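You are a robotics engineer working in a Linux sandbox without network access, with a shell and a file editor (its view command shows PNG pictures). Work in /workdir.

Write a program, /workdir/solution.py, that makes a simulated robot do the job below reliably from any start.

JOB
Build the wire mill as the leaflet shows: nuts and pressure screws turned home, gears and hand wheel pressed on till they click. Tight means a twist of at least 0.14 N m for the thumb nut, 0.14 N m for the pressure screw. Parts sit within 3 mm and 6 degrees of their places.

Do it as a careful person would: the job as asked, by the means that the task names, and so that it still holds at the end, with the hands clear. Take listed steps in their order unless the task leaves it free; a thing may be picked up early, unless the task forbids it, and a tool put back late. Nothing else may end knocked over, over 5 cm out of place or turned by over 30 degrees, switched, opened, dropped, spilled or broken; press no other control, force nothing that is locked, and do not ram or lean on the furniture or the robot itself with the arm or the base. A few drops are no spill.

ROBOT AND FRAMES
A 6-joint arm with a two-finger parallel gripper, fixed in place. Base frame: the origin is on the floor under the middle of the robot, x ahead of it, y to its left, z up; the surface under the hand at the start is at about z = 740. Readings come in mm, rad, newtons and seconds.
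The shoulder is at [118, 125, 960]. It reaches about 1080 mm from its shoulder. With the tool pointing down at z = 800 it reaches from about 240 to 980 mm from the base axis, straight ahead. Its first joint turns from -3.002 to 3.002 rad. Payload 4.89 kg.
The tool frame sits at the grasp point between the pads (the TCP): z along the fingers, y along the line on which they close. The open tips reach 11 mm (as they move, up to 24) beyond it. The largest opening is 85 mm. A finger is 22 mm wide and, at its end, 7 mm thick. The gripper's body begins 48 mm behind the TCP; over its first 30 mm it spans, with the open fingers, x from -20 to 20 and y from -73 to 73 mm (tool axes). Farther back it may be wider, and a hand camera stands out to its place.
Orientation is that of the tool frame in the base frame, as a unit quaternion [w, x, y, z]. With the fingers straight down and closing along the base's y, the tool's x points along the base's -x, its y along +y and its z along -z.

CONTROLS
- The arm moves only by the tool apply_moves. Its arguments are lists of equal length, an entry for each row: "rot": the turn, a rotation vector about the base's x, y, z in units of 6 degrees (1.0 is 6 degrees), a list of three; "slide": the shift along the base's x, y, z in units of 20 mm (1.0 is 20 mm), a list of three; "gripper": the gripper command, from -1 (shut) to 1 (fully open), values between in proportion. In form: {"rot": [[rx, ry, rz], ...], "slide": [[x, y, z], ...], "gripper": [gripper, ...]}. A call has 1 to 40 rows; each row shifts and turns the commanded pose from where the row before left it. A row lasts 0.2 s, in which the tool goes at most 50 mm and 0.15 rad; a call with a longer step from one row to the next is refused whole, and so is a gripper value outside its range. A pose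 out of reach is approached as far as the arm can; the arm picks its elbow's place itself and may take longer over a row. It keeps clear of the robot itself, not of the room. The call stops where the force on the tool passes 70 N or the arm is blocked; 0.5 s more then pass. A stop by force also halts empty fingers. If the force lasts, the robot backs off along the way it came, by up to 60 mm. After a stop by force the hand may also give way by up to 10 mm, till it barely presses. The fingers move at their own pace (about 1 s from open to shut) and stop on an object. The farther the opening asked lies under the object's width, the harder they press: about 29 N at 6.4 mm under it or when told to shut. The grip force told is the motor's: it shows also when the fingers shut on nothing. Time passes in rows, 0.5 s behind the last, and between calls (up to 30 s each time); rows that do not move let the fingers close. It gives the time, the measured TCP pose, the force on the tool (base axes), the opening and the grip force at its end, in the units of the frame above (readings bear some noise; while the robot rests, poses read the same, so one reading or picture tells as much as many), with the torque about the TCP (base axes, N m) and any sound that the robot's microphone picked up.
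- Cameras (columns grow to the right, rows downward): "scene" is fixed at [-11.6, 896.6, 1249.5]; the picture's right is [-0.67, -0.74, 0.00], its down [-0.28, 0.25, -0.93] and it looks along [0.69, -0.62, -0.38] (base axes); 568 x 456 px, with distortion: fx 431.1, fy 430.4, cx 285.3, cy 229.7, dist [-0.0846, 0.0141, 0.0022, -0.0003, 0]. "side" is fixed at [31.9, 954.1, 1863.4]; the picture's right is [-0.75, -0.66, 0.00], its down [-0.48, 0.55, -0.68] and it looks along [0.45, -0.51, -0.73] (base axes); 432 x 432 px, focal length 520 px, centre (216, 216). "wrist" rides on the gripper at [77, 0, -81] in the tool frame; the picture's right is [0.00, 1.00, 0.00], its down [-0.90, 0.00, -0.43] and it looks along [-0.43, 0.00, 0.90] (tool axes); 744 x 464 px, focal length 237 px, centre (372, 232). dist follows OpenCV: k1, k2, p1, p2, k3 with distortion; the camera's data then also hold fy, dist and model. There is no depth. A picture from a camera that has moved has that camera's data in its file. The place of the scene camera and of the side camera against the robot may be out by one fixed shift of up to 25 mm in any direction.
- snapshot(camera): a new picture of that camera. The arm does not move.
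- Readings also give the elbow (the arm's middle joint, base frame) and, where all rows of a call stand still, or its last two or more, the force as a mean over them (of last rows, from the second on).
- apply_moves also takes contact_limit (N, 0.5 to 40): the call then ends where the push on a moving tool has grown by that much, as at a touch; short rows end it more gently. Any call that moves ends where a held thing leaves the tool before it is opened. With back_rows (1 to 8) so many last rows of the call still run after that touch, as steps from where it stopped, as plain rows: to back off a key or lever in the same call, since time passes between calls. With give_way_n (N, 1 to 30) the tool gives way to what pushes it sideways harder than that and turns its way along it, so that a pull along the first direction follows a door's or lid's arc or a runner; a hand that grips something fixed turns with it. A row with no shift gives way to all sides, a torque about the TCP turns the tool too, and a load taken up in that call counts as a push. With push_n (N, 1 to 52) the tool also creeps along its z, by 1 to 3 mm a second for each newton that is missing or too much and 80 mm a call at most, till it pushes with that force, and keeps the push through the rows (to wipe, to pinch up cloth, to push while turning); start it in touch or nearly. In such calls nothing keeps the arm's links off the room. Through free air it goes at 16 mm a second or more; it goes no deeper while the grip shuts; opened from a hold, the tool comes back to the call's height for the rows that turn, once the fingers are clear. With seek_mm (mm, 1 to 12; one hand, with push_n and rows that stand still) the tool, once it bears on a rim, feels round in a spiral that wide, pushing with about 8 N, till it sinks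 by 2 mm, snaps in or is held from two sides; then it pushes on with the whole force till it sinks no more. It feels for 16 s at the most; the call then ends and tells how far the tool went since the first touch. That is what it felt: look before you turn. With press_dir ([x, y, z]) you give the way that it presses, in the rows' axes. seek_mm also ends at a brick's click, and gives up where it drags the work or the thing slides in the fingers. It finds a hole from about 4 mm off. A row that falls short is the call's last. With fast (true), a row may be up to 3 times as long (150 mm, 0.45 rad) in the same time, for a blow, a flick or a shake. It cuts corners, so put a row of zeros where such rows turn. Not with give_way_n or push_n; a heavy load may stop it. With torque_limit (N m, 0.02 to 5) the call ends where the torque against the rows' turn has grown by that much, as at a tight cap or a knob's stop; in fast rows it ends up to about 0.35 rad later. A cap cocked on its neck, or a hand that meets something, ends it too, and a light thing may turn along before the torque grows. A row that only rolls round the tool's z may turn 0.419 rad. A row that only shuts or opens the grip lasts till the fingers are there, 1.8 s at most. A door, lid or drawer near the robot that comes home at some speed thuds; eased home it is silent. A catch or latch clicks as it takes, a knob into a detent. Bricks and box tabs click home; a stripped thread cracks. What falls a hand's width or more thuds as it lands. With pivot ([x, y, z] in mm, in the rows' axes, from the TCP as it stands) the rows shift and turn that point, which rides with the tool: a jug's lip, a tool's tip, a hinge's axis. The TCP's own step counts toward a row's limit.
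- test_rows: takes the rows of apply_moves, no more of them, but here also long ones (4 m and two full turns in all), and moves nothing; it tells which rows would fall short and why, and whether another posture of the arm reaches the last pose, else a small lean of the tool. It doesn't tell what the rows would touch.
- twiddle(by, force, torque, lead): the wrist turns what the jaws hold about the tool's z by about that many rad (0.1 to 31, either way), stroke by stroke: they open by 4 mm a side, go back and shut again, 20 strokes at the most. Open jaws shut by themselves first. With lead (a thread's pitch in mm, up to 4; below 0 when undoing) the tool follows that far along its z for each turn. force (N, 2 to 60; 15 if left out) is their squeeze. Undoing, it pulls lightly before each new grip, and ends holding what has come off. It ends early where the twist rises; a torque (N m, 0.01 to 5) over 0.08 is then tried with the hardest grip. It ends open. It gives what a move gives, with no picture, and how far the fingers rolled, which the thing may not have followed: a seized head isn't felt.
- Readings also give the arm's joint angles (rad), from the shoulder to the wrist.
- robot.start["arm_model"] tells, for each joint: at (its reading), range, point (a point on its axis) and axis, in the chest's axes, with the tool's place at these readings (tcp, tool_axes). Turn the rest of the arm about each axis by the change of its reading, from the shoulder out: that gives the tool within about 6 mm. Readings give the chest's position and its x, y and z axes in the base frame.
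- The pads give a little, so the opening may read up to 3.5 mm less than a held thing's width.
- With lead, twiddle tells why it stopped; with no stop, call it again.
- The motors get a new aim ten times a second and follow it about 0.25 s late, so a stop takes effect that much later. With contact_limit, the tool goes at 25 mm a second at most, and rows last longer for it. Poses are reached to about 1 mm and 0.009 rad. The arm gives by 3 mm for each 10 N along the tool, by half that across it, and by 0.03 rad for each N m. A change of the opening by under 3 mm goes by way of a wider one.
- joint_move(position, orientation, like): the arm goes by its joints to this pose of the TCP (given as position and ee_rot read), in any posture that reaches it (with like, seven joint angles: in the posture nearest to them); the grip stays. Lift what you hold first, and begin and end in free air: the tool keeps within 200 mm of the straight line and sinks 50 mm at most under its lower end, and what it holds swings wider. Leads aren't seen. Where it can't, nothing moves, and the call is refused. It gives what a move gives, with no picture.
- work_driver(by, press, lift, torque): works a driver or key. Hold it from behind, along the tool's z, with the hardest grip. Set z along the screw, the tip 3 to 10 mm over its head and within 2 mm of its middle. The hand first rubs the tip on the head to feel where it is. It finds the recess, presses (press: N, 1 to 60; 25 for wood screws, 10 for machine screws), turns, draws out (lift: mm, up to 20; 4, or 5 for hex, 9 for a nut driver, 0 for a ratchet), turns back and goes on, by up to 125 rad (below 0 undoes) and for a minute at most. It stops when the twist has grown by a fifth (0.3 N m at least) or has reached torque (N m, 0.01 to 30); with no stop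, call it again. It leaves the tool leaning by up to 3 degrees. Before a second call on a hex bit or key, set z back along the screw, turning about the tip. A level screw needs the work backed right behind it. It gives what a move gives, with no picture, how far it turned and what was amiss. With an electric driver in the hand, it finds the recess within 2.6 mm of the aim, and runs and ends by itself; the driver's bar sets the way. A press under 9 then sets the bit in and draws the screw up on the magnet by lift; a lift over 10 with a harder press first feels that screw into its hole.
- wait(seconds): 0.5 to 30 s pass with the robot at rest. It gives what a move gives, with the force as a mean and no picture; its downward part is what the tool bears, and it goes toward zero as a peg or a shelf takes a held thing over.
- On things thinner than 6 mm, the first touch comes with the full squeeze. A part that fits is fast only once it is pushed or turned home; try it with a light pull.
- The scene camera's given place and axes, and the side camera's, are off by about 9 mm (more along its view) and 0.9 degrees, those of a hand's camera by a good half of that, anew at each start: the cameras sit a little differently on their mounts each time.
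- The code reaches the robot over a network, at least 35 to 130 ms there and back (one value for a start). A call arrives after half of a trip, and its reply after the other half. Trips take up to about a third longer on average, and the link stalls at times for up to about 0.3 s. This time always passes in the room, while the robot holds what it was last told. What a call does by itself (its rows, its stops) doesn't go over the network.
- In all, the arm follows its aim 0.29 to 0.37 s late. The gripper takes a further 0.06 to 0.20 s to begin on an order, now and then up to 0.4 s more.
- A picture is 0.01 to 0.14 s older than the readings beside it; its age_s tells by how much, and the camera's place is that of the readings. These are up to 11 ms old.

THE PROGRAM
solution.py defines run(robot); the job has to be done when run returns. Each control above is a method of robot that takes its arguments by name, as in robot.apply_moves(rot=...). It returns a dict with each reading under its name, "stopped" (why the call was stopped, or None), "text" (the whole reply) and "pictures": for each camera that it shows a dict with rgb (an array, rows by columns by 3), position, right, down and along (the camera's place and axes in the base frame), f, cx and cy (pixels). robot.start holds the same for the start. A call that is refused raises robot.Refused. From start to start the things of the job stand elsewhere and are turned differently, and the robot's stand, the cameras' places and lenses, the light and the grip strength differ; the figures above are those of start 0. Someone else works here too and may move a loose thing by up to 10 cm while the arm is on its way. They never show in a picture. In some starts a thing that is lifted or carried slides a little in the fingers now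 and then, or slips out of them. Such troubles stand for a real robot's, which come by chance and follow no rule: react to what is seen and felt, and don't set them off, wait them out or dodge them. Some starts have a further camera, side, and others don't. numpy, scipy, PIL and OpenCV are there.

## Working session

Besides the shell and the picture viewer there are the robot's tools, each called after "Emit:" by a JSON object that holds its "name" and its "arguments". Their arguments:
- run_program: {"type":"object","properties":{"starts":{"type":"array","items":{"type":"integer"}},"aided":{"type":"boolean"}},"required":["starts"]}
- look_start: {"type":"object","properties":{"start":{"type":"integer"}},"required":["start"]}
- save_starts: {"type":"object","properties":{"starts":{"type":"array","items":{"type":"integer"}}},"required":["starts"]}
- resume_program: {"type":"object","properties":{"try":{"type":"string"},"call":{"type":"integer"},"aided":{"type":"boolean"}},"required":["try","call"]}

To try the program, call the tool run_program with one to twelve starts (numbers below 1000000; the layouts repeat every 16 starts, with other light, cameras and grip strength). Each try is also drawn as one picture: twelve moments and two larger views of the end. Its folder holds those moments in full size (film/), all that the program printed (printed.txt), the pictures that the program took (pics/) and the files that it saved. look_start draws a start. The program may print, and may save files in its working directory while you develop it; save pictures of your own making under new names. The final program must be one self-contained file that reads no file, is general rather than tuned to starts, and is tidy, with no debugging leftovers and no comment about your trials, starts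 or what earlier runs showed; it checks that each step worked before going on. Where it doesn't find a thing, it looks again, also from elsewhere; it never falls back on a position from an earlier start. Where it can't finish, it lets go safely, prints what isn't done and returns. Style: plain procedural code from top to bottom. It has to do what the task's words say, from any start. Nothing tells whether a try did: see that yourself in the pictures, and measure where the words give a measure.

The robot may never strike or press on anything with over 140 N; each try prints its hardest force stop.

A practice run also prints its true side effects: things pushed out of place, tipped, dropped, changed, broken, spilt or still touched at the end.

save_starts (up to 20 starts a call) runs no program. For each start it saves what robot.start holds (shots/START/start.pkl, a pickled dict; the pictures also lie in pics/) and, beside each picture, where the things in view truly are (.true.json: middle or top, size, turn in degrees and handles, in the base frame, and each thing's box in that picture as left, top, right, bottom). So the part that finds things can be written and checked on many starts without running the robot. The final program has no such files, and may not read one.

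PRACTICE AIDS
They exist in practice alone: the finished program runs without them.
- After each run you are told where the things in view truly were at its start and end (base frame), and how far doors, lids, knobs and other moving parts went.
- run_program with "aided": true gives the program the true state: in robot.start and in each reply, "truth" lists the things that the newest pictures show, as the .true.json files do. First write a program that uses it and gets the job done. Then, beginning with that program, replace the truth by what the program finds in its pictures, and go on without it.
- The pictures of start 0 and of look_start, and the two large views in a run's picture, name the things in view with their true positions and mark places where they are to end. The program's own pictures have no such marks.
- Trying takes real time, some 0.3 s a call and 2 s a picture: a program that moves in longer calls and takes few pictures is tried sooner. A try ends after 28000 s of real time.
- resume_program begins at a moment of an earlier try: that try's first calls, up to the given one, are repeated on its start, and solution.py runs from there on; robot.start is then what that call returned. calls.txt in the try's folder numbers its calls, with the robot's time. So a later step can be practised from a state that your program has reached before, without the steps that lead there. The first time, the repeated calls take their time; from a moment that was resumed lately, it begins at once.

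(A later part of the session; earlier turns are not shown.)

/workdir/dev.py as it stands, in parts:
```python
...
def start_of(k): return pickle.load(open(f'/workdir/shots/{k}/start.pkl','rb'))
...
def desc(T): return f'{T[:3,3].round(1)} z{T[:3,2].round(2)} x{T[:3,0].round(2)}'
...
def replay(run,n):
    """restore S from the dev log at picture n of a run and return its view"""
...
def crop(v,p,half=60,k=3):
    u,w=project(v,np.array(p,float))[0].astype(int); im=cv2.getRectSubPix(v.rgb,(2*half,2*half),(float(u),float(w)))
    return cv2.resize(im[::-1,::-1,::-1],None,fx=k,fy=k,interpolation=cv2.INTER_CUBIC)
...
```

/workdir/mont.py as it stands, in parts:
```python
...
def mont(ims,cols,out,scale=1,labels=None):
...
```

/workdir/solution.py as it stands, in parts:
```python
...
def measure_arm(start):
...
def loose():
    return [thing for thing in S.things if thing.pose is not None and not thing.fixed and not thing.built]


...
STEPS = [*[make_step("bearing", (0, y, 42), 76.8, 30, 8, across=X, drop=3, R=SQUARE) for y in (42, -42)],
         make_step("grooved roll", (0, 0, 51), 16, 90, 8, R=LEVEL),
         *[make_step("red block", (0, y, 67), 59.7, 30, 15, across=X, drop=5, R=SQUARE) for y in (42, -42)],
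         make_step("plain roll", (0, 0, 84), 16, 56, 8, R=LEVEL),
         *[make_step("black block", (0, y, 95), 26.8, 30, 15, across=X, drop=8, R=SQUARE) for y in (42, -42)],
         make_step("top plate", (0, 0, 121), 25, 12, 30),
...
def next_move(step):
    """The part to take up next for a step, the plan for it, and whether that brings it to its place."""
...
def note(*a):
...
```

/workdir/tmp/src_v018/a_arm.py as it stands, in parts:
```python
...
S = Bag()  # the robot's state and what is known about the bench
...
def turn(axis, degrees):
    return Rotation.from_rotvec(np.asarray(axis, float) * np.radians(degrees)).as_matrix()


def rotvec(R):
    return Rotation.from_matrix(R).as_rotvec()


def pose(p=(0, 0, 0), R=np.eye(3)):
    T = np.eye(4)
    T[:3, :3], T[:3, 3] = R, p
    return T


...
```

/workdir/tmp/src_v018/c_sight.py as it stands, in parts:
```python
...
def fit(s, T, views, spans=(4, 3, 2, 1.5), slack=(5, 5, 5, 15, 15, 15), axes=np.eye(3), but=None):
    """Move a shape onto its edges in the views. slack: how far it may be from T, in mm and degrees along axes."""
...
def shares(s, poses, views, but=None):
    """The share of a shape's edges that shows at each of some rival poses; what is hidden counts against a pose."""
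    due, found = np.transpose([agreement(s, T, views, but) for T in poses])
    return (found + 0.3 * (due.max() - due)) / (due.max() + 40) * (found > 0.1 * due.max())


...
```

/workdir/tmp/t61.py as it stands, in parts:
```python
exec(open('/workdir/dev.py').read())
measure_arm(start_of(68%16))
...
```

```bash
cd /workdir && tail -16 runs/021_start68/log.txt | cut -c1-220; tail -10 runs/021_start64/log.txt | cut -c1-220; cat > tmp/t60.py <<'E'
exec(open('/workdir/dev.py').read())
ims=[]
for n in (80,81,82):
    v=replay('021_start68',n)
    t=[t for t in S.things if t.name=='pinion'][0]
    T=t.pose if t.pose is not None else S.tool@S.hold
    ims.append(crop(v,T[:3,3],70,4))
    if n==81:
        s=t.shape;A=range(-40,41,5)
        F=[fit(s,T@pose(R=turn(Z,a)),[v],(3,2,1.5),(1,1,.5,1,1,2),but=t) for a in A]
        for a,U,x in zip(A,F,shares(s,F,[v],t)): print('  ',a,round(x,2),np.degrees(rotvec(U[:3,:3]@T[:3,:3].T)).round(1),(U-T)[:3,3].round(1))
mont(ims,3,'tmp/o.png')
E
python tmp/t60.py
```

```text
1124.0 #549 p75 plan pinion True 17 35 1.13 0.00 0.00 0.00 <[-96.8,-126.1,18.0] z[-0.0,0.0,1.0] x[-0.5,-0.87,0.0]>
1130.1 #551 p76 confirm pinion 0.21 [0.52] 1.10 0.76 1.35 False <[-98.0,-125.6,18.0] z[-0.0,0.0,1.0] x[-0.5,-0.87,0.0]>
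      err [2.5,-0.7,-0.6] tilt 0
1137.3 #557 p79 find pinion 0.47 0 0.77 <[-100.3,-124.6,18.0] z[0.0,-0.0,1.0] x[0.43,0.9,-0.0]>
1137.3 #557 p79 plan pinion True 17 35 1.08 0.00 0.00 0.00 <[-100.3,-124.6,18.0] z[0.0,-0.0,1.0] x[0.43,0.9,-0.0]>
1148.8 #559 p80 confirm pinion 0.43 [0.37] 2.33 0.84 2.33 False <[-100.6,-124.6,18.0] z[0.0,0.0,1.0] x[0.49,0.87,-0.0]>
      err [-0.1,0.27,-0.56] tilt 0
1154.4 #563 p80 gripped pinion 17 17.70 [0.38,-0.34,0.21]
1165.8 #567 p81 inhand pinion [0.34,0.49,0.41,0.27,0.33] [-1.2,0.1,-0.8,-0.4,1.8,-17.0] False <[-0.9,-0.5,189.7] z[0.03,0.0,1.0] x[0.95,-0.3,-0.03]>
      err [-1.3,0.4,-1.8] tilt 0
1183.0 #574 p81 entered True 17.81 [0.1,-0.2,0.9]
1185.3 #575 p81 pressed 17.81 17.81 [-0.7,-0.3,5.6]
1190.4 #576 p81 sought -0.19 [-0.6,-0.0,4.7]
1193.2 #579 p82 seated pinion 1 [0.53,0.53] 2.48 0.47 [0.3,-1.0,1.0] 4.39
      true [0.5,-0.8,162.3] tilt 0
1195.9 #580 p82 END cpu 198 real 2092
1101.4 #553 p70 confirm pinion 0.54 [0.54] 2.81 0.82 0.70 False <[-171.7,-401.3,6.0] z[-0.0,0.0,1.0] x[-0.69,0.73,-0.0]>
      err [0.53,-0.18,-0.05] tilt 0
1107.1 #557 p70 gripped pinion 17 17.90 [0.07,-0.17,-0.29]
1112.9 #560 p71 inhand pinion [0.41,0.37,0.42,0.35,0.4] [-0.1,0.0,-0.4,-0.1,-0.1,1.4] True <[-1.9,-2.4,189.1] z[-0.0,-0.0,1.0] x[-1.0,-0.03,-0.0]>
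      err [0.38,-0.28,-0.97] tilt 1
1119.5 #564 p71 entered True 16.84 [0.4,0.4,-1.1]
1121.8 #565 p71 pressed 16.84 0.14 [1.8,2.2,0.6]
1125.3 #568 p72 seated pinion 1 [0.58,0.58] 2.89 0.52 [-0.26,0.56,0.03] 0.87
      true [-0.3,0.8,161.8] tilt 0
1128.3 #569 p72 END cpu 156 real 2052
   -40 0.33 [  0.2   0.2 -39.7] [-0.3  0.3 -0. ]
   -35 0.32 [  0.2   0.2 -33.9] [-0.4  0.3 -0.1]
   -30 0.33 [ -0.2   0.3 -30.1] [-0.2  0.3  0. ]
   -25 0.34 [ -0.    0.5 -23.5] [-0.5  0.2 -0.1]
   -20 0.39 [ -0.4   0.5 -20.5] [-0.2  0.3 -0. ]
   -15 0.49 [  0.    0.3 -16.7] [-0.1  0.3  0.1]
   -10 0.36 [-0.1  0.7 -9.6] [0.1 0.3 0.2]
   -5 0.33 [ 0.   0.1 -6.4] [-0.3  0.3 -0. ]
   0 0.34 [ 0.  -0.3  0.3] [-0.3  0.3 -0.1]
   5 0.33 [-0.  -0.2  4.2] [-0.4  0.3 -0.1]
   10 0.31 [-0.1  0.1 10. ] [-0.3  0.3 -0. ]
   15 0.3 [-0.1  0.1 15.4] [-0.2  0.3 -0. ]
   20 0.31 [ 0.   0.2 20. ] [-0.1  0.4  0. ]
   25 0.28 [-0.  -0.1 26.6] [-0.2  0.4  0. ]
   30 0.3 [-0.4  0.3 28.3] [-0.5  0.1 -0.1]
   35 0.28 [-0.6  0.4 34.5] [-0.4 -0.  -0.1]
   40 0.29 [-0.4  0.3 39.9] [-0.4  0.2 -0.1]
```

View /workdir/tmp/o.png

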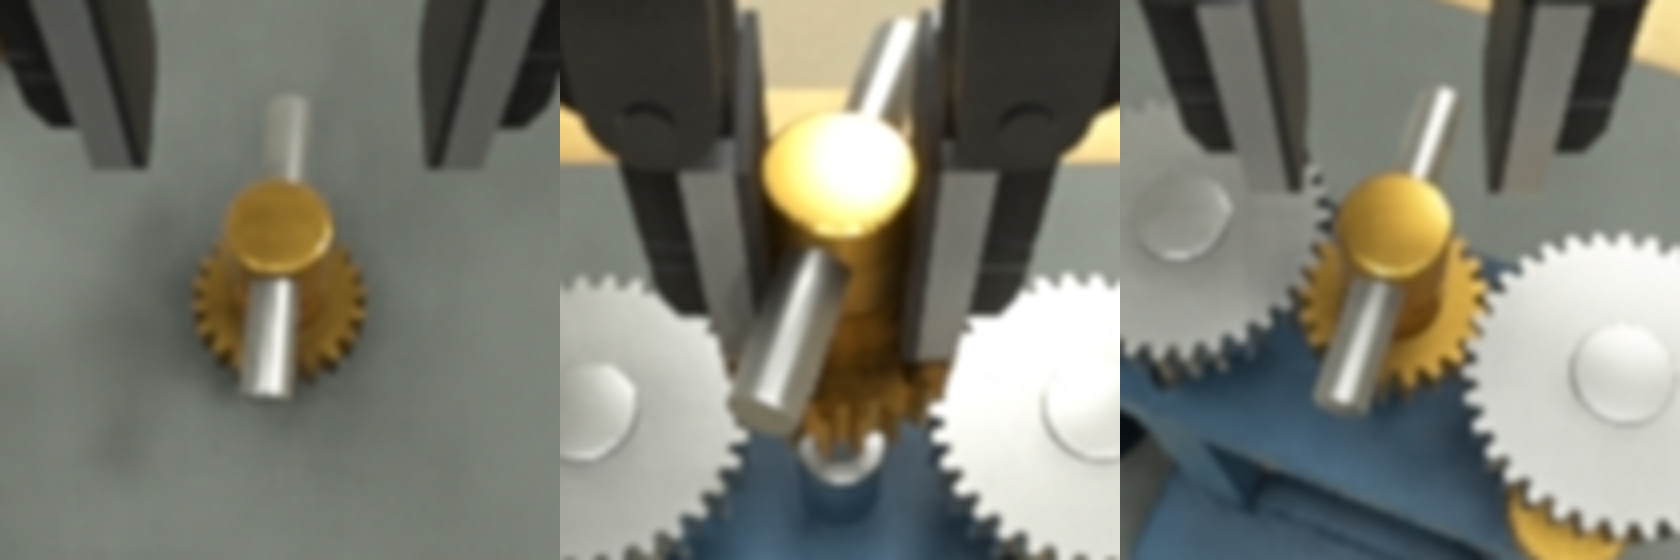

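```bash
cd /workdir && cat devlog.py | cut -c1-200; cat tmp/keep.py | cut -c1-200; cat build.py; ls tmp/*res* 2>/dev/null
```

```text
"""dev only: logging wrapper appended to the built solution"""
import time as _t, pickle as _p, traceback as _tb, os as _os
CAP=2200
_log=open('log.txt','w',buffering=1); _D=Bag(n=0,pic=0,t0=_t.time(),time=0,truth=None)
def _f(a):
    if isinstance(a,np.ndarray) and a.shape==(4,4): return f'<{_f(a[:3,3])} z{np.round(a[:3,2],2).tolist()} x{np.round(a[:3,0],2).tolist()}>'.replace(', ',',')
    if isinstance(a,np.ndarray): return str(np.round(a.astype(float),2 if abs(a).max()<1.01 else 1).tolist()).replace(', ',',') if a.size else '[]'
    if isinstance(a,(float,np.floating)): return f'{a:.2f}'
    if isinstance(a,(list,tuple)): return '['+' '.join(map(_f,a))+']'
    return str(a).replace('\n',' | ')
def note(*a):
    _log.write(f'{_D.time:6.1f} #{_D.n} p{_D.pic} '+' '.join(map(_f,a))+'\n')
    if a[0]=='STEP':
        _log.write(f'   cpu {_t.process_time():.0f} real {_t.time()-_D.t0:.0f}\n')
        _p.dump(dict(mill=S.mill,mount=S.mount,call=_D.n,things=[(t.name,t.pose,t.built) for t in S.things]),open(f'state{a[1]}.pkl','wb'))
    if a[0] in('confirm','inhand','seated') and _D.truth:
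        T=a[-1] if a[0]!='seated' else STEPS[0].pose; s=KINDS[a[1]]; c=apply(T,(s.hull.min(0)+s.hull.max(0))/2)
        th=[(apply(inv(S.mill),t['centre']),t) for t in _D.truth if t['name'].split()[-1]==a[1].split()[-1] and (a[1].split()[-1] not in('block','gear','roll') or t['name'].split()[0]==a[1].split()[0]
        if a[0]=='seated': _log.write('      true '+' '.join(f"{_f(p)} tilt {t['tilt']}" for p,t in th if np.hypot(*p[:2])<110)+'\n')
        elif th: p,t=min(th,key=lambda e:np.linalg.norm(e[0]-c)); _log.write(f"      err {_f(c-p)} tilt {t['tilt']}\n")
class _Robot:
    def __init__(s,r): s.r=r; s.start=r.start; s.Refused=r.Refused; s.calls=open('replies.txt','w',buffering=1)
    def __getattr__(s,name):
        def call(**k):
            if _D.time>CAP: raise SystemError('time cap')
            r=getattr(s.r,name)(**k); _D.n+=1; _D.time=r.get('time_s',_D.time)
            if 'truth' in r: _D.truth=r['truth']['things'] if isinstance(r['truth'],dict) else r['truth']
            if name=='snapshot':
                _D.pic+=1; _p.dump(dict(mill=S.mill,mount=S.mount,tool=S.tool,gap=S.gap,held=S.held and S.held.name,hold=getattr(S,'hold',None),truth=_D.truth,things=[(t.name,t.pose,t.built) for t in 
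            else:
                x=[l for l in r['text'].split('\n') if l.split(':')[0] not in('time_s','position','ee_rot','contact_force','ft_torque','finger_gap','grip_force','joint angles','elbow','chest position'
                s.calls.write(f"#{_D.n} {_D.time:.1f} {name} {len(k.get('rot',[]))} { {a:(np.round(b,2).tolist()) for a,b in k.items() if a not in('rot','slide','gripper')} or ''} p{_f(apply(inv(S.mil
            return r
        return call
_run=run
def run(robot):
    _os.makedirs('st',exist_ok=True)
    try: _run(_Robot(robot))
    except Exception: _log.write(_tb.format_exc()); print(_tb.format_exc()[-300:])
    note('END',f'cpu {_t.process_time():.0f} real {_t.time()-_D.t0:.0f}')

_carry=carry_out
def carry_out(step):
    try: _carry(step)
    except Trouble as e:
        note('FAILED',str(e)); print('F',step.name)
        if S.held or not step.fasten: raise
"""python build.py [dev]: join src/*.py into solution.py"""
import glob,sys,re
t=''.join(open(f).read() for f in sorted(glob.glob('/workdir/src/*.py')))
if 'dev' in sys.argv: t="import os; os.environ['OPENBLAS_NUM_THREADS']='1'\n"+t+'\ncv2.setNumThreads(1)\n'+open('/workdir/devlog.py').read()+''.join(open(f).read() for f in sys.argv[2:])
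else: t=re.sub(r'(?m)^ *note\(.*\n','',t)
open('/workdir/solution.py','w').write(t); compile(t,'s','exec'); print(len(t.split('\n')),'lines')
```

```bash
cd /workdir; cat > tmp/t62.py <<'E'
exec(open('/workdir/dev.py').read())
for run,n in (('021_start68',82),('021_start64',72)):
  measure_arm(start_of(int(run.split('start')[1])%16))
  v=replay(run,n)
  def hunt(name): return [t for t in loose() if t.name==name]
  g=[t for t in S.things if t.name=='pinion'][0]
  for a in (6,14,-30):
    g.built=False; g.pose=pose((0.3,-.5,161),turn(Z,a)); c=time.process_time()
    try:
        t,p,d=next_move(STEPS[16]); print(t.name,d,desc(t.pose@p.G),p.opening,'|',desc(p.seat),time.process_time()-c)
    except Trouble as e: print(e)
E
python tmp/t62.py; python build.py; awk 'length>120' solution.py | head; python -m pyflakes solution.py 2>&1 | head
```

```text
pinion True [  0.3  -0.5 175.6] z[ 0.  0. -1.] x[-0.1   0.99  0.  ] 74 | [  0.    0.  160.5] z[0. 0. 1.] x[1. 0. 0.] 2.206247415999999
pinion True [  0.3  -0.5 175.6] z[ 0.  0. -1.] x[-0.24  0.97  0.  ] 74 | [  0.    0.  160.5] z[0. 0. 1.] x[1. 0. 0.] 2.1658390370000014
pinion True [  0.3  -0.5 175.6] z[ 0.  0. -1.] x[0.5  0.87 0.  ] 74 | [  0.    0.  160.5] z[0. 0. 1.] x[1. 0. 0.] 2.2199517989999986
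pinion True [  0.3  -0.5 175.6] z[ 0.  0. -1.] x[ 0.1  -0.99  0.  ] 74 | [  0.    0.  160.5] z[0. 0. 1.] x[1. 0. 0.] 2.0414183229999985
pinion True [  0.3  -0.5 175.6] z[ 0.  0. -1.] x[ 0.24 -0.97  0.  ] 74 | [  0.    0.  160.5] z[0. 0. 1.] x[1. 0. 0.] 1.9562453390000005
pinion True [  0.3  -0.5 186.3] z[ 0.  0. -1.] x[ 0.87 -0.5   0.  ] 35 | [  0.    0.  160.5] z[0. 0. 1.] x[1. 0. 0.] 2.3325931650000022
2081 lines
python3.13: No module named pyflakes
```

```bash
cd /workdir && cp -r src tmp/src_v022 && cat src/a_arm.py; sed -n 100,260p src/e_parts.py; cat src/f_survey.py
```

```text
# ---------------------------------------------------------------- poses
# Poses are 4x4 matrices in mm. Once the mill is found, all of them are in the mill's frame: the origin is
# under the middle of the mill on the mat, x points away from the robot and y runs along the rolls.

X, Y, Z = np.eye(3)
DOWN = np.diag([-1.0, 1.0, -1.0])
S = Bag()  # the robot's state and what is known about the bench


class Trouble(Exception):
    """A step did not work out; the message says why."""


def turn(axis, degrees):
    return Rotation.from_rotvec(np.asarray(axis, float) * np.radians(degrees)).as_matrix()


def rotvec(R):
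    return Rotation.from_matrix(R).as_rotvec()


def pose(p=(0, 0, 0), R=np.eye(3)):
    T = np.eye(4)
    T[:3, :3], T[:3, 3] = R, p
    return T


def inv(T):
    return pose(-T[:3, :3].T @ T[:3, 3], T[:3, :3].T)


def apply(T, points):
    return np.asarray(points, float) @ T[:3, :3].T + T[:3, 3]


def shifted(T, by):
    return pose(by) @ T


def unit(v):
    return v / (np.linalg.norm(v, axis=-1, keepdims=True) + 1e-12)


def angle(a, b):
    return np.degrees(np.arccos(np.clip(unit(a) @ unit(b), -1, 1)))


def tilt(T):
    """How far tool poses are from pointing straight down, in degrees."""
    return np.degrees(np.arccos(np.clip(-T[..., 2, 2], -1, 1)))


def apart(A, B):
    """Distance in mm and angle in degrees between two poses."""
    return np.linalg.norm(A[:3, 3] - B[:3, 3]), np.degrees(np.linalg.norm(rotvec(A[:3, :3] @ B[:3, :3].T)))


def swing(a, b):
    """The shortest rotation that takes direction a to direction b."""
    axis = np.cross(a, b)
    if np.linalg.norm(axis) < 1e-9:
        axis = np.cross(a, [0.6, 0.48, 0.64])
    return turn(unit(axis), angle(a, b))


def hand(yaw, lean=0.0):
    """Tool axes pointing down, leaning away from the camera's side by lean and turned by yaw."""
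    return turn(Z, yaw) @ turn(Y, -lean) @ DOWN


# ---------------------------------------------------------------- the arm

def measure_arm(start):
    model = start["arm_model"]
    point, axis = np.array(model["point"]), np.array(model["axis"])

    def link(i, j):
        return np.linalg.norm(np.cross(point[j] - point[i], axis[1]))

    S.arm = Bag(base=point[0] + start["chest position"], side=(point[6] - point[0]) @ axis[1],
                stretch=link(1, 3) + link(3, 4), wrist=(point[6] - point[5]) @ -axis[5],
                tool=np.linalg.norm(point[6] - model["tcp"]) + (point[6] - point[5]) @ axis[6],
                roll=model["range"][6][1])


def joints(T):
    """The arm's posture at tool poses: spare reach in mm, angles in rad, and the axes of its wrist and forearm."""
    T = S.mill @ T
    x, z = T[..., :3, 0], T[..., :3, 2]
    c = T[..., :3, 3] - S.arm.tool * z - S.arm.base
    base = np.arctan2(c[..., 1], c[..., 0]) - np.arcsin(np.minimum(1, S.arm.side / np.hypot(c[..., 0], c[..., 1])))
    n = np.stack([-np.sin(base), np.cos(base), 0 * base], axis=-1)
    e = unit(np.cross(z, n))
    end = c - S.arm.side * n - S.arm.wrist * e
    spare = S.arm.stretch - np.linalg.norm(end, axis=-1)
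    rise = np.sqrt(np.maximum(0, spare * (2 * S.arm.stretch - spare)))[..., None] / 2
    return Bag(spare=spare, base=base, bend=np.arccos(np.clip(np.sum(z * n, -1), -1, 1)),
               roll=np.arctan2(np.sum(np.cross(-e, x) * z, -1), np.sum(-e * x, -1)),
               links=[(c + 60 * z, c - 20 * z), (c + 10 * e, c - (S.arm.wrist + 10) * e),
                      (c - S.arm.wrist * e, end - 14 * n), (end + 7 * n, end / 2 + rise * np.cross(unit(end), n))])


def reachable(T):
    """Whether the arm gets to tool poses and keeps off the walls there."""
    j = joints(T)
    ends = apply(inv(S.mill), np.array(j.links) + S.arm.base)
    return (((ends[..., 0] < S.back_wall - 45) & (ends[..., 1] > S.side_wall + 35)).all((0, 1)) & (j.spare > 6)
            & (j.spare < 600) & (abs(j.bend - np.pi / 2) < 1.15) & (abs(j.roll) < S.arm.roll - 0.15))


def unwound_yaw(T):
    """The tool's yaw in degrees, counted on as the wrist is wound."""
    j, R = joints(T), swing(T[:3, 2], -Z) @ T[:3, :3]
    near = np.degrees(j.base - j.roll - np.arctan2(S.mill[1, 0], S.mill[0, 0]))
    return near + (np.degrees(np.arctan2(-R[0, 1], R[1, 1])) - near + 180) % 360 - 180


def between(A, B, step, degrees):
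    """Poses from A on to B: a straight line, with the wrist turning the way that its range allows."""
    a, b = unwound_yaw(A), unwound_yaw(B)
    la, lb = rotvec(swing(-Z, A[:3, 2])), rotvec(swing(-Z, B[:3, 2]))
    spin = np.hypot(b - a, np.degrees(np.linalg.norm(lb - la)))
    n = int(max(1, np.ceil(apart(A, B)[0] / step), np.ceil(spin / degrees)))
    return [pose(A[:3, 3] + u * (B[:3, 3] - A[:3, 3]),
                 Rotation.from_rotvec(la + u * (lb - la)).as_matrix() @ hand(a + u * (b - a)))
            for u in np.arange(1, n + 1) / n]


def take(reply):
    """Keep the readings of a reply. Returns why the call stopped or that the arm has met something, else None."""
    w, x, y, z = reply["ee_rot"]
    met = "leant" in reply["text"] and "leant" not in S.reply["text"]
    S.reply, S.gap = reply, reply["finger_gap"]
    S.tool = inv(S.mill) @ pose(reply["position"], Rotation.from_quat([x, y, z, w]).as_matrix())
    S.force = S.mill[:3, :3].T @ (reply.get("mean force") or reply["contact_force"])
    S.heard += reply.get("heard") or ""
    return reply["stopped"] or ("the arm leant on something" if met else None)


def follow(poses, gaps=None, **options):
    """Run one row for each pose, starting from the measured one. Returns why it stopped early, or None."""
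    gaps = [S.asked] * len(poses) if gaps is None else gaps
    R, chain = S.mill[:3, :3], [S.tool] + list(poses)
    slide = [(R @ (B[:3, 3] - A[:3, 3]) / 20).round(6).tolist() for A, B in zip(chain, poses)]
    rot = [(R @ rotvec(B[:3, :3] @ A[:3, :3].T) / np.radians(6)).round(6).tolist() for A, B in zip(chain, poses)]
    gripper = [float(np.clip(gap / 42.5 - 1, -1, 1)) for gap in gaps]
    S.asked = gaps[-1]
    for i in range(0, len(poses), 40):
        rows = slice(i, i + 40)
        stopped = take(S.robot.apply_moves(slide=slide[rows], rot=rot[rows], gripper=gripper[rows], **options))
        if stopped:
            return stopped
    return None


def rows_to(goals, step=42.0, degrees=7.5):
    """Poses for the rows that lead through the goals in straight lines."""
    return [T for A, B in zip([S.tool, *goals], goals) for T in between(A, B, step, degrees)]


def grip(gap):
    follow([S.tool], [gap])
    if not s.round or abs(T[2, 2]) > 0.999:
        return T
    x = unit(np.cross(Z, T[:3, 2]))
    return pose(T[:3, 3], np.c_[x, np.cross(T[:3, 2], x), T[:3, 2]])


def standing(s, R, xy, level):
    return pose((xy[0], xy[1], level - lowest(s, R)), R)


def lying_flat(s, T, within):
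    """The pose nearest to T in which the shape rests level on the board or the table, if one is that near."""
    ups = s.rests @ T[:3, :3].T
    up = ups[ups[:, 2].argmax()]
    if s.round:
        side = unit(np.cross(Z, T[:3, 2]) + 1e-6)
        leans = np.degrees(np.arccos(np.clip(s.rests[:, 2], -1, 1))) - angle(T[:3, 2], Z)
        up = turn(side, -leans[abs(leans).argmin()]) @ Z
    R = swing(up, Z) @ T[:3, :3]
    for level in (0, TABLE):
        flat = standing(s, R, T[:2, 3], level)
        if mismatch(s, flat, T) < within:
            return flat
    return None


def tipped(s, T):
    """The pose in which a shape comes to rest when it is let go at T on the mat."""
    up, pivot = T[2, :3], s.hull[(s.hull @ T[2, :3]).argmin()]
    for _ in range(20):
        up = downhill(s, up)
    flat = lying_flat(s, T @ pose(R=swing(up, T[2, :3])), np.inf)
    return levelled(s, shifted(flat, (apply(T, pivot) - apply(flat, pivot)) * (1, 1, 0)))


def tilted_guesses(s, xy):
    """Poses that lean on a rim of the board, if one is near."""
    poses = []
    for (axis, out), (side, sign) in product(enumerate((X, Y)), enumerate((-1, 1))):
        if abs(xy[axis] - BOARD[side, axis] - 8 * sign) < s.radius + 4:
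            poses += [standing(s, turn(np.cross(Z, sign * out), lean) @ R, xy, TABLE)
                      for lean in (18, 31, 44) for R in s.flat if s.round or abs(R[2, 2]) > 0.9]
    return poses


def judge(s, T, views):
    """How well the views and the ground bear out a pose: a score that grows with the evidence, and a share."""
    due, found = evidence(s, T, views)
    points = apply(T, s.core)
    sunk = min((ground(points) - points[:, 2]).max(), max(TABLE - points[:, 2].min(), buried(points)))
    doubt = 0.3 + 0.7 * ramp(filled(s, T, views), 0.1, 0.75)
    doubt /= 1 + (max(0.0, sunk - 1) / 3) ** 2
    doubt *= ramp(clash(s, T), 0.5, 0.15) * ramp(behind_leaflet(points, 0).mean(), 0.6, 0.3)
    doubt *= 0.7 ** max(0, doubts(s, T) - 1)
    return found * doubt - 1.15 * s.enough * due, found * doubt / (due + 40)


def behind_leaflet(points, margin):
    p = apply(inv(S.leaflet.pose), points)
    return (p[..., 0] > -margin) & (abs(p[..., 1]) < 214 + 9 * margin)


def clash(s, T, but=None):
    """The share of a shape's inside that the mill and other parts take up."""
    inside = np.zeros(len(s.probes), bool)
    for thing in loose() + built():
        if thing is not but and apart(thing.pose, T)[0] < s.radius + thing.shape.radius:
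            planes, points = thing.shape.bulk, apply(inv(thing.pose) @ T, s.probes)
            inside |= ((planes[..., :3] @ points.T + planes[..., 3:]).max(1) < 0).any(0)
    return inside.mean()


def doubts(s, T):
    """How often a closer look has not borne out a pose."""
    return sum(mismatch(s, other, T) < 3 for other in s.doubted)


def filled(s, T, views):
    """The share of a shape's inside that stands out from the mat or the table in its own colour."""
    stuff = total = 3.0
    for view in views:
        index, inside = pixels_of(view, apply(T, s.probes))
        index = index[inside & view.bare.take(index)]
        stuff, total = stuff + view.stuff.reshape(-1, 5)[index].sum(0) @ s.likeness, total + len(index)
    return stuff / total


def clarity(thing, T, views):
    """How clearly the views show a part at T, where 1 is just enough."""
    due, found = evidence(thing.shape, T, views, thing)
    return (found / (due + 40) + 0.1 * filled(thing.shape, T, views)) / thing.shape.enough


def buried(points):
    """How deep points reach into the board."""
    return np.minimum(points - (BOARD[0] - 50 * Z), BOARD[1] - points).min(1).max()


def settle(s, T, views):
    """Fit a pose to the views, lying flat where that is as good. Returns its score, its share and the pose."""
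    T = fit(s, T, views, (5, 4, 3, 2, 1.5))
    free, flat = (*judge(s, T, views), T), lying_flat(s, T, 2 + s.radius / 15)
    if flat is None:
        return free
    flat = fit(s, flat, views, (2, 1.5), (3, 3, 1e-3, 1e-3, 1e-3, 10))
    score, share = judge(s, flat, views)
    return (max(score, free[0]), share, flat) if share > free[1] - 0.04 else free


def best_views(views, p, n, but=None):
    """The n views that show a place largest and from different sides."""
    marks, options, chosen = p + grid(10, 10), [], []
    for view in views:
        eye, (uv, depth) = camera(view)[:3, 3], project(view, marks)
        clear = (uv > 12).all(1) & (uv < view.size - 12).all(1) & (depth > 40)
        if clear.mean() > 0.6:
            clear &= ~hidden(screens(view, p, 12, but), marks, eye)
            options.append([clear.mean() ** 3 / np.linalg.norm(eye - p), unit(eye - p), view, clear.mean()])
    options = [option for option in options if option[3] > 0.5]
    while options and len(chosen) < n:
        options.sort(key=lambda option: option[0])
        _, direction, view, _ = options.pop()
        chosen.append(view)
        for option in options:
            option[0] *= min(1, 0.5 + angle(option[1], direction) / 50)
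    return chosen


def identify(s, p, views, anyhow):
    """The best pose for a shape near a point, as settle gives it. anyhow tries all turns and heights too."""
    reach, step = 10 + s.radius / 8, s.radius / 11
    levels = np.unique(ground(p + grid(reach + 6, 4)))
    groups = [([standing(s, R, p, 0) for R in s.flat], grid(reach, step, levels)),
              (tilted_guesses(s, p), grid(reach, step))]
    if anyhow:
        s.turns = s.turns or list(distinct(s, [turn(Z, yaw) @ swing(up, Z)
                                               for up in SPIRAL for yaw in range(0, 360, 18)], 14))
        groups.append(([pose(p, R) for R in s.turns], grid(reach - 2, 1.4 * step, np.arange(-3, 4) * 1.4 * step)))
    ranked, best = [search(s, views[:3], poses, shifts, 10) for poses, shifts in groups if poses], None
    for rank in range(10):
        for result in [settle(s, guesses[rank], views) for guesses in ranked if rank < len(guesses)]:
            best = result if best is None or result[0] > best[0] else best
        if rank > 1 and not 0.7 * s.enough < best[1] < 1.8 * s.enough:
            break
    jolts = np.vstack([np.eye(6), -np.eye(6)]) * np.repeat([5, 0.17], 3) if anyhow and best[1] > 0.7 * s.enough else []
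    for _ in range(4):
        score, _, T = best
        others = [T @ F for F in s.flips] + [nudge(T, jolt) for jolt in jolts]
        best = max([best, *[settle(s, other, views) for other in others]], key=lambda result: result[0])
        if best[0] < score + 15:
            break
    return best


# ---------------------------------------------------------------- what stands out from the mat and the table

HOLDERS = [(55, -290, 18, 70, 28), (-50, -330, 4, 4, 12), (-150, -285, 21, 14, 8.4), (-150, -345, 21, 14, 8.4),
           (-63, -221, 33, 11, 12), *[(x, y, 22, 5, 12) for x in (-145, -75) for y in (251, 299)]]


def ramp(value, zero, one):
    return np.clip((value - zero) / (one - zero), 0, 1)


def within(points, bounds, margin=0.0):
    return ((points[..., :2] > bounds[0, :2] - margin) & (points[..., :2] < bounds[1, :2] + margin)).all(-1)


def cover(view, solids):
    """The pixels that convex solids cover, in the view at half size."""
    mask = np.zeros(view.size[::-1] // 2, np.uint8)
    for solid in solids:
        uv, depth = project(view, solid)
        if depth.max() > 20:
            cv2.fillConvexPoly(mask, cv2.convexHull(np.clip(uv / 2, -9000, 9000).astype(np.int32)), 1)
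    return cv2.dilate(mask, np.ones((3, 3), np.uint8)) > 0


def solids_of(things):
    return [apply(thing.pose, solid) for thing in things for solid in thing.shape.solids + thing.shape.outer]


def study(view):
    """Work out where a view shows bare mat or table, and how much of each colour stands out from them.
    Steel may be as grey as the mat, so fine texture counts as pale too."""
    C, small = camera(view), cv2.resize(view.rgb, None, fx=0.5, fy=0.5, interpolation=cv2.INTER_AREA)
    v, u = np.indices(small.shape[:2]) * 2 + 0.5 - view.centre[::-1, None, None]
    rays = np.dstack([u, v, np.full(u.shape, view.f)]) @ C[:3, :3].T
    top, low = [C[:3, 3] + rays * ((z - C[2, 3]) / np.minimum(rays[..., 2:], -1e-3)) for z in (0, TABLE)]
    view.clear = ~cover(view, [apply(inv(S.mill) @ view.tool, c) for c in view.fingers])
    free = view.clear & ~cover(view, solids_of(t for t in S.things if t.fixed or t.built))
    mat = free & within(top, BOARD, -5)
    table = free & within(low, BENCH) & ~within(top, BOARD, 2) & ~within(low, BOARD, 3)
    r, g, b = np.log(small.astype(np.float32) + 6).transpose(2, 0, 1)
    tint, (odd, busy) = np.dstack([g, g - b, r - g]), np.zeros((2, *g.shape), np.float32)
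    if mat.sum() > 2000:
        S.grey = np.median(tint[mat], axis=0)
    fine = np.float32(view.tones[..., 1])
    fine = cv2.GaussianBlur(abs(fine - cv2.GaussianBlur(fine, (0, 0), 1.2)), (0, 0), 2)[::2, ::2]
    for region in [region for region in (mat, table) if region.sum() > 200]:
        busy += cv2.erode(np.uint8(region), np.ones((5, 5))) * ramp(fine - 1.5 * np.median(fine[region]), 30, 110)
        usual = np.median(tint[region], axis=0)
        plain = (region & (abs(tint - usual) < (0.45, 0.16, 0.1)).all(2))[..., None]
        sums = cv2.resize(np.float32(np.dstack([tint - usual, g * 0 + 1]) * plain), None, fx=0.25, fy=0.25,
                          interpolation=cv2.INTER_AREA)
        sums = cv2.resize(cv2.GaussianBlur(sums, (0, 0), 3), g.shape[::-1])
        d = tint - usual - sums[..., :3] / (sums[..., 3:] + 0.02)
        d /= np.dstack([np.where(d[..., 0] < 0, 0.5, 0.25), g * 0 + 0.2, g * 0 + 0.13])
        odd += region * ramp(np.linalg.norm(d, axis=2), 0.5, 1.2)
    light, yellow, reddish = (tint - S.grey).transpose(2, 0, 1)
    red = ramp(reddish - 0.2 * yellow, 0.35, 0.55)
    blue = ramp(-reddish - 0.3 * yellow, 0.15, 0.35)
    gold = ramp(yellow + 0.15 * light, 0.2, 0.45) * (1 - red)
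    view.bare, view.pale = mat | table, np.uint8(255 * ramp(yellow, 0.25, 0.12) * ramp(light, -0.1, 0.2))
    grey, dark = np.maximum(0, 1 - gold - red - blue), ramp(light, -0.06, -0.37)
    view.colours = np.uint8(255 * np.dstack([gold, red, blue, grey * dark, grey * (1 - dark)]))
    view.stuff = np.uint8(odd[..., None] * view.colours)
    others = cv2.dilate(cv2.blur(odd * (1 - grey * (1 - dark)), (5, 5)), np.ones((7, 7)))
    view.stuff[..., 4] = np.maximum(view.stuff[..., 4], 255 * busy * ramp(others, 0.9, 0.5))


def study_mill(view, colour):
    """Take the mill as a background too, against which one colour stands out."""
    mill = view.clear & (cv2.erode(np.uint8(cover(view, solids_of(built()))), np.ones((5, 5))) > 0)
    view.bare = (view.bare | mill) & ~cover(view, solids_of(t for t in built() if t.shape.colour == colour))
    view.stuff[mill] = view.colours[mill] * (np.arange(5) == colour)


def pixels_of(view, points):
    """Flat indices of points in the view at half size, and which of them lie in it."""
    uv, depth = project(view, points)
    inside = (depth > 30) & (uv > 0).all(-1) & (uv < view.size - 1).all(-1)
    return ((uv / 2 + 0.25).astype(np.int32) * inside[..., None]) @ (1, view.size[0] // 2), inside


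def find_leaflet(views):
    """The place of the leaflet, from where pale paper borders on the table."""
    top = turn(Y, -60) @ X
    edge = [(0 * X + y * Y, top) for y in range(-200, 201, 20)]
    edge += [(along * top + 212 * side * Y, -side * Y) for along in range(10, 120, 15) for side in (1, -1)]
    probes = np.array([[p + 3 * inward, p - 5 * inward] for p, inward in edge])
    best = pose((175, 0, TABLE))
    for step, reach in ((4, 60), (1, 4)):
        poses = [pose(best[:3, 3] + (x, 2 * y, 0), turn(Z, a) @ best[:3, :3]) for x, y, _ in grid(reach, step)
                 for a in np.arange(-reach, reach + 1, 1.5 * step) / 3 if abs(y) < 36]
        points, score = np.array([apply(T, probes) for T in poses], np.float32), 0
        for view in views:
            index, inside = pixels_of(view, points)
            pale = view.pale.take(index).astype(np.int16)
            score = score + ((pale[..., 0] - pale[..., 1]) * (inside & view.clear.take(index)).all(-1)).sum(1)
        best = poses[score.argmax()]
    return best


def votes(views, points):
    """For each point, how much of each colour that no known thing accounts for shows there in the views."""
    total, weights = np.zeros((len(points), 5), np.float32), np.full(len(points), 0.5, np.float32)
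    for view in views:
        known = cover(view, solids_of(loose()))
        index, inside = pixels_of(view, points)
        near = np.minimum(1, (260 / np.linalg.norm(points - camera(view)[:3, 3], axis=1)) ** 2)
        weight = near * inside * (view.bare & ~known).take(index)
        total += weight[:, None] * view.stuff.reshape(-1, 5)[index] / 255
        weights += weight
    return total / weights[:, None]


def add_thing(name, s, T, fixed=False):
    S.things.append(Bag(name=name, shape=s, pose=T, last=None, sure=np.inf, fixed=fixed, built=s is FRAME))
    return S.things[-1]


def forget(thing):
    thing.last, thing.pose, thing.built = thing.pose, None, False


def missing():
    return [thing for thing in S.things if thing.pose is None]


def loose():
    return [thing for thing in S.things if thing.pose is not None and not thing.fixed and not thing.built]


def built():
    return [thing for thing in S.things if thing.built]


def unsure():
    """For each name, a part that is missing or else the one that has been seen least clearly."""
    for thing in missing():
        thing.sure = 0
    return {t.name: t for t in sorted(loose() + missing(), key=lambda t: -t.sure) if t.sure < 1.6}.values()


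def recognise(thing, p, views, anyhow):
    """The best pose for a part near a point, as settle gives it. A part that has been lost may lie anyhow."""
    s, best = thing.shape, best_views(views, p, 4)
    if not best:
        return -np.inf, 0, None
    if thing.last is None and not anyhow:
        return identify(s, p, best, False)
    poses = [identify(s, p, best, True)[2]]
    if thing.last is not None and np.linalg.norm(thing.last[:3, 3] - p) < s.radius + 15:
        poses.append(settle(s, thing.last, best)[2])
    return max([(*judge(s, T, views), T) for T in poses], key=lambda result: result[0])


def find_parts(views, centre=np.zeros(3), reach=700, anyhow=False, heights=(8, 20, 40)):
    """Give a pose to those of the missing parts that the views show within reach of a centre."""
    xs, ys = np.arange(-240, 260, 4.0), np.arange(-560, 520, 4.0)
    floor = np.stack(np.broadcast_arrays(xs[:, None], ys, 0), axis=-1)
    floor[..., 2] = ground(floor)
    points = floor + np.multiply.outer(heights, Z)[:, None, None]
    region = (np.linalg.norm(floor - centre * (1, 1, 0), axis=2) < reach) & ~behind_leaflet(floor, 6)
    tally, stale = np.zeros((*points.shape[:3], 5), np.float32), region
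    allowed = np.dstack([region] * 5)
    for _ in range(len(missing()) + 8):
        tally[:, stale] = votes(views, points[:, stale].reshape(-1, 3)).reshape(len(heights), -1, 5)
        wanted = np.isin(range(5), [thing.shape.colour for thing in unsure()])
        smooth = np.array([cv2.GaussianBlur(level, (0, 0), 1.3) for level in tally]) * wanted * allowed
        level, i, j, colour = np.unravel_index(smooth.argmax(), smooth.shape)
        if smooth.max() < 0.25:
            return
        results = []
        for thing in [thing for thing in unsure() if thing.shape.colour == colour]:
            p = points[level, i, j]
            for _ in range(4):
                weight = tally[..., colour] ** 4 * (np.linalg.norm(points - p, axis=-1) < thing.shape.radius + 2)
                p = np.tensordot(weight, points, 3) / weight.sum()
            results.append((*recognise(thing, p, views, anyhow), thing))
        _, share, T, thing = max(results, key=lambda result: result[0])
        gone = np.linalg.norm(floor - floor[i, j], axis=2)
        note('find', thing.name, share, thing.sure, smooth.max(), T)
        if share / thing.shape.enough > max(1, thing.sure + 0.2):
            thing.pose, thing.sure = levelled(thing.shape, T), share / thing.shape.enough
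            for other in loose():
                if other.shape.radius < thing.shape.radius and clash(other.shape, other.pose, other) > 0.3:
                    other.pose, allowed[..., other.shape.colour] = None, region
        else:
            allowed[..., colour] &= gone > 22
        stale = region & (gone < 130)
```

```bash
cd /workdir && python build.py && grep -c "note(" solution.py; awk 'length>120' solution.py | wc -l
```

```text
2081 lines
0
0
```

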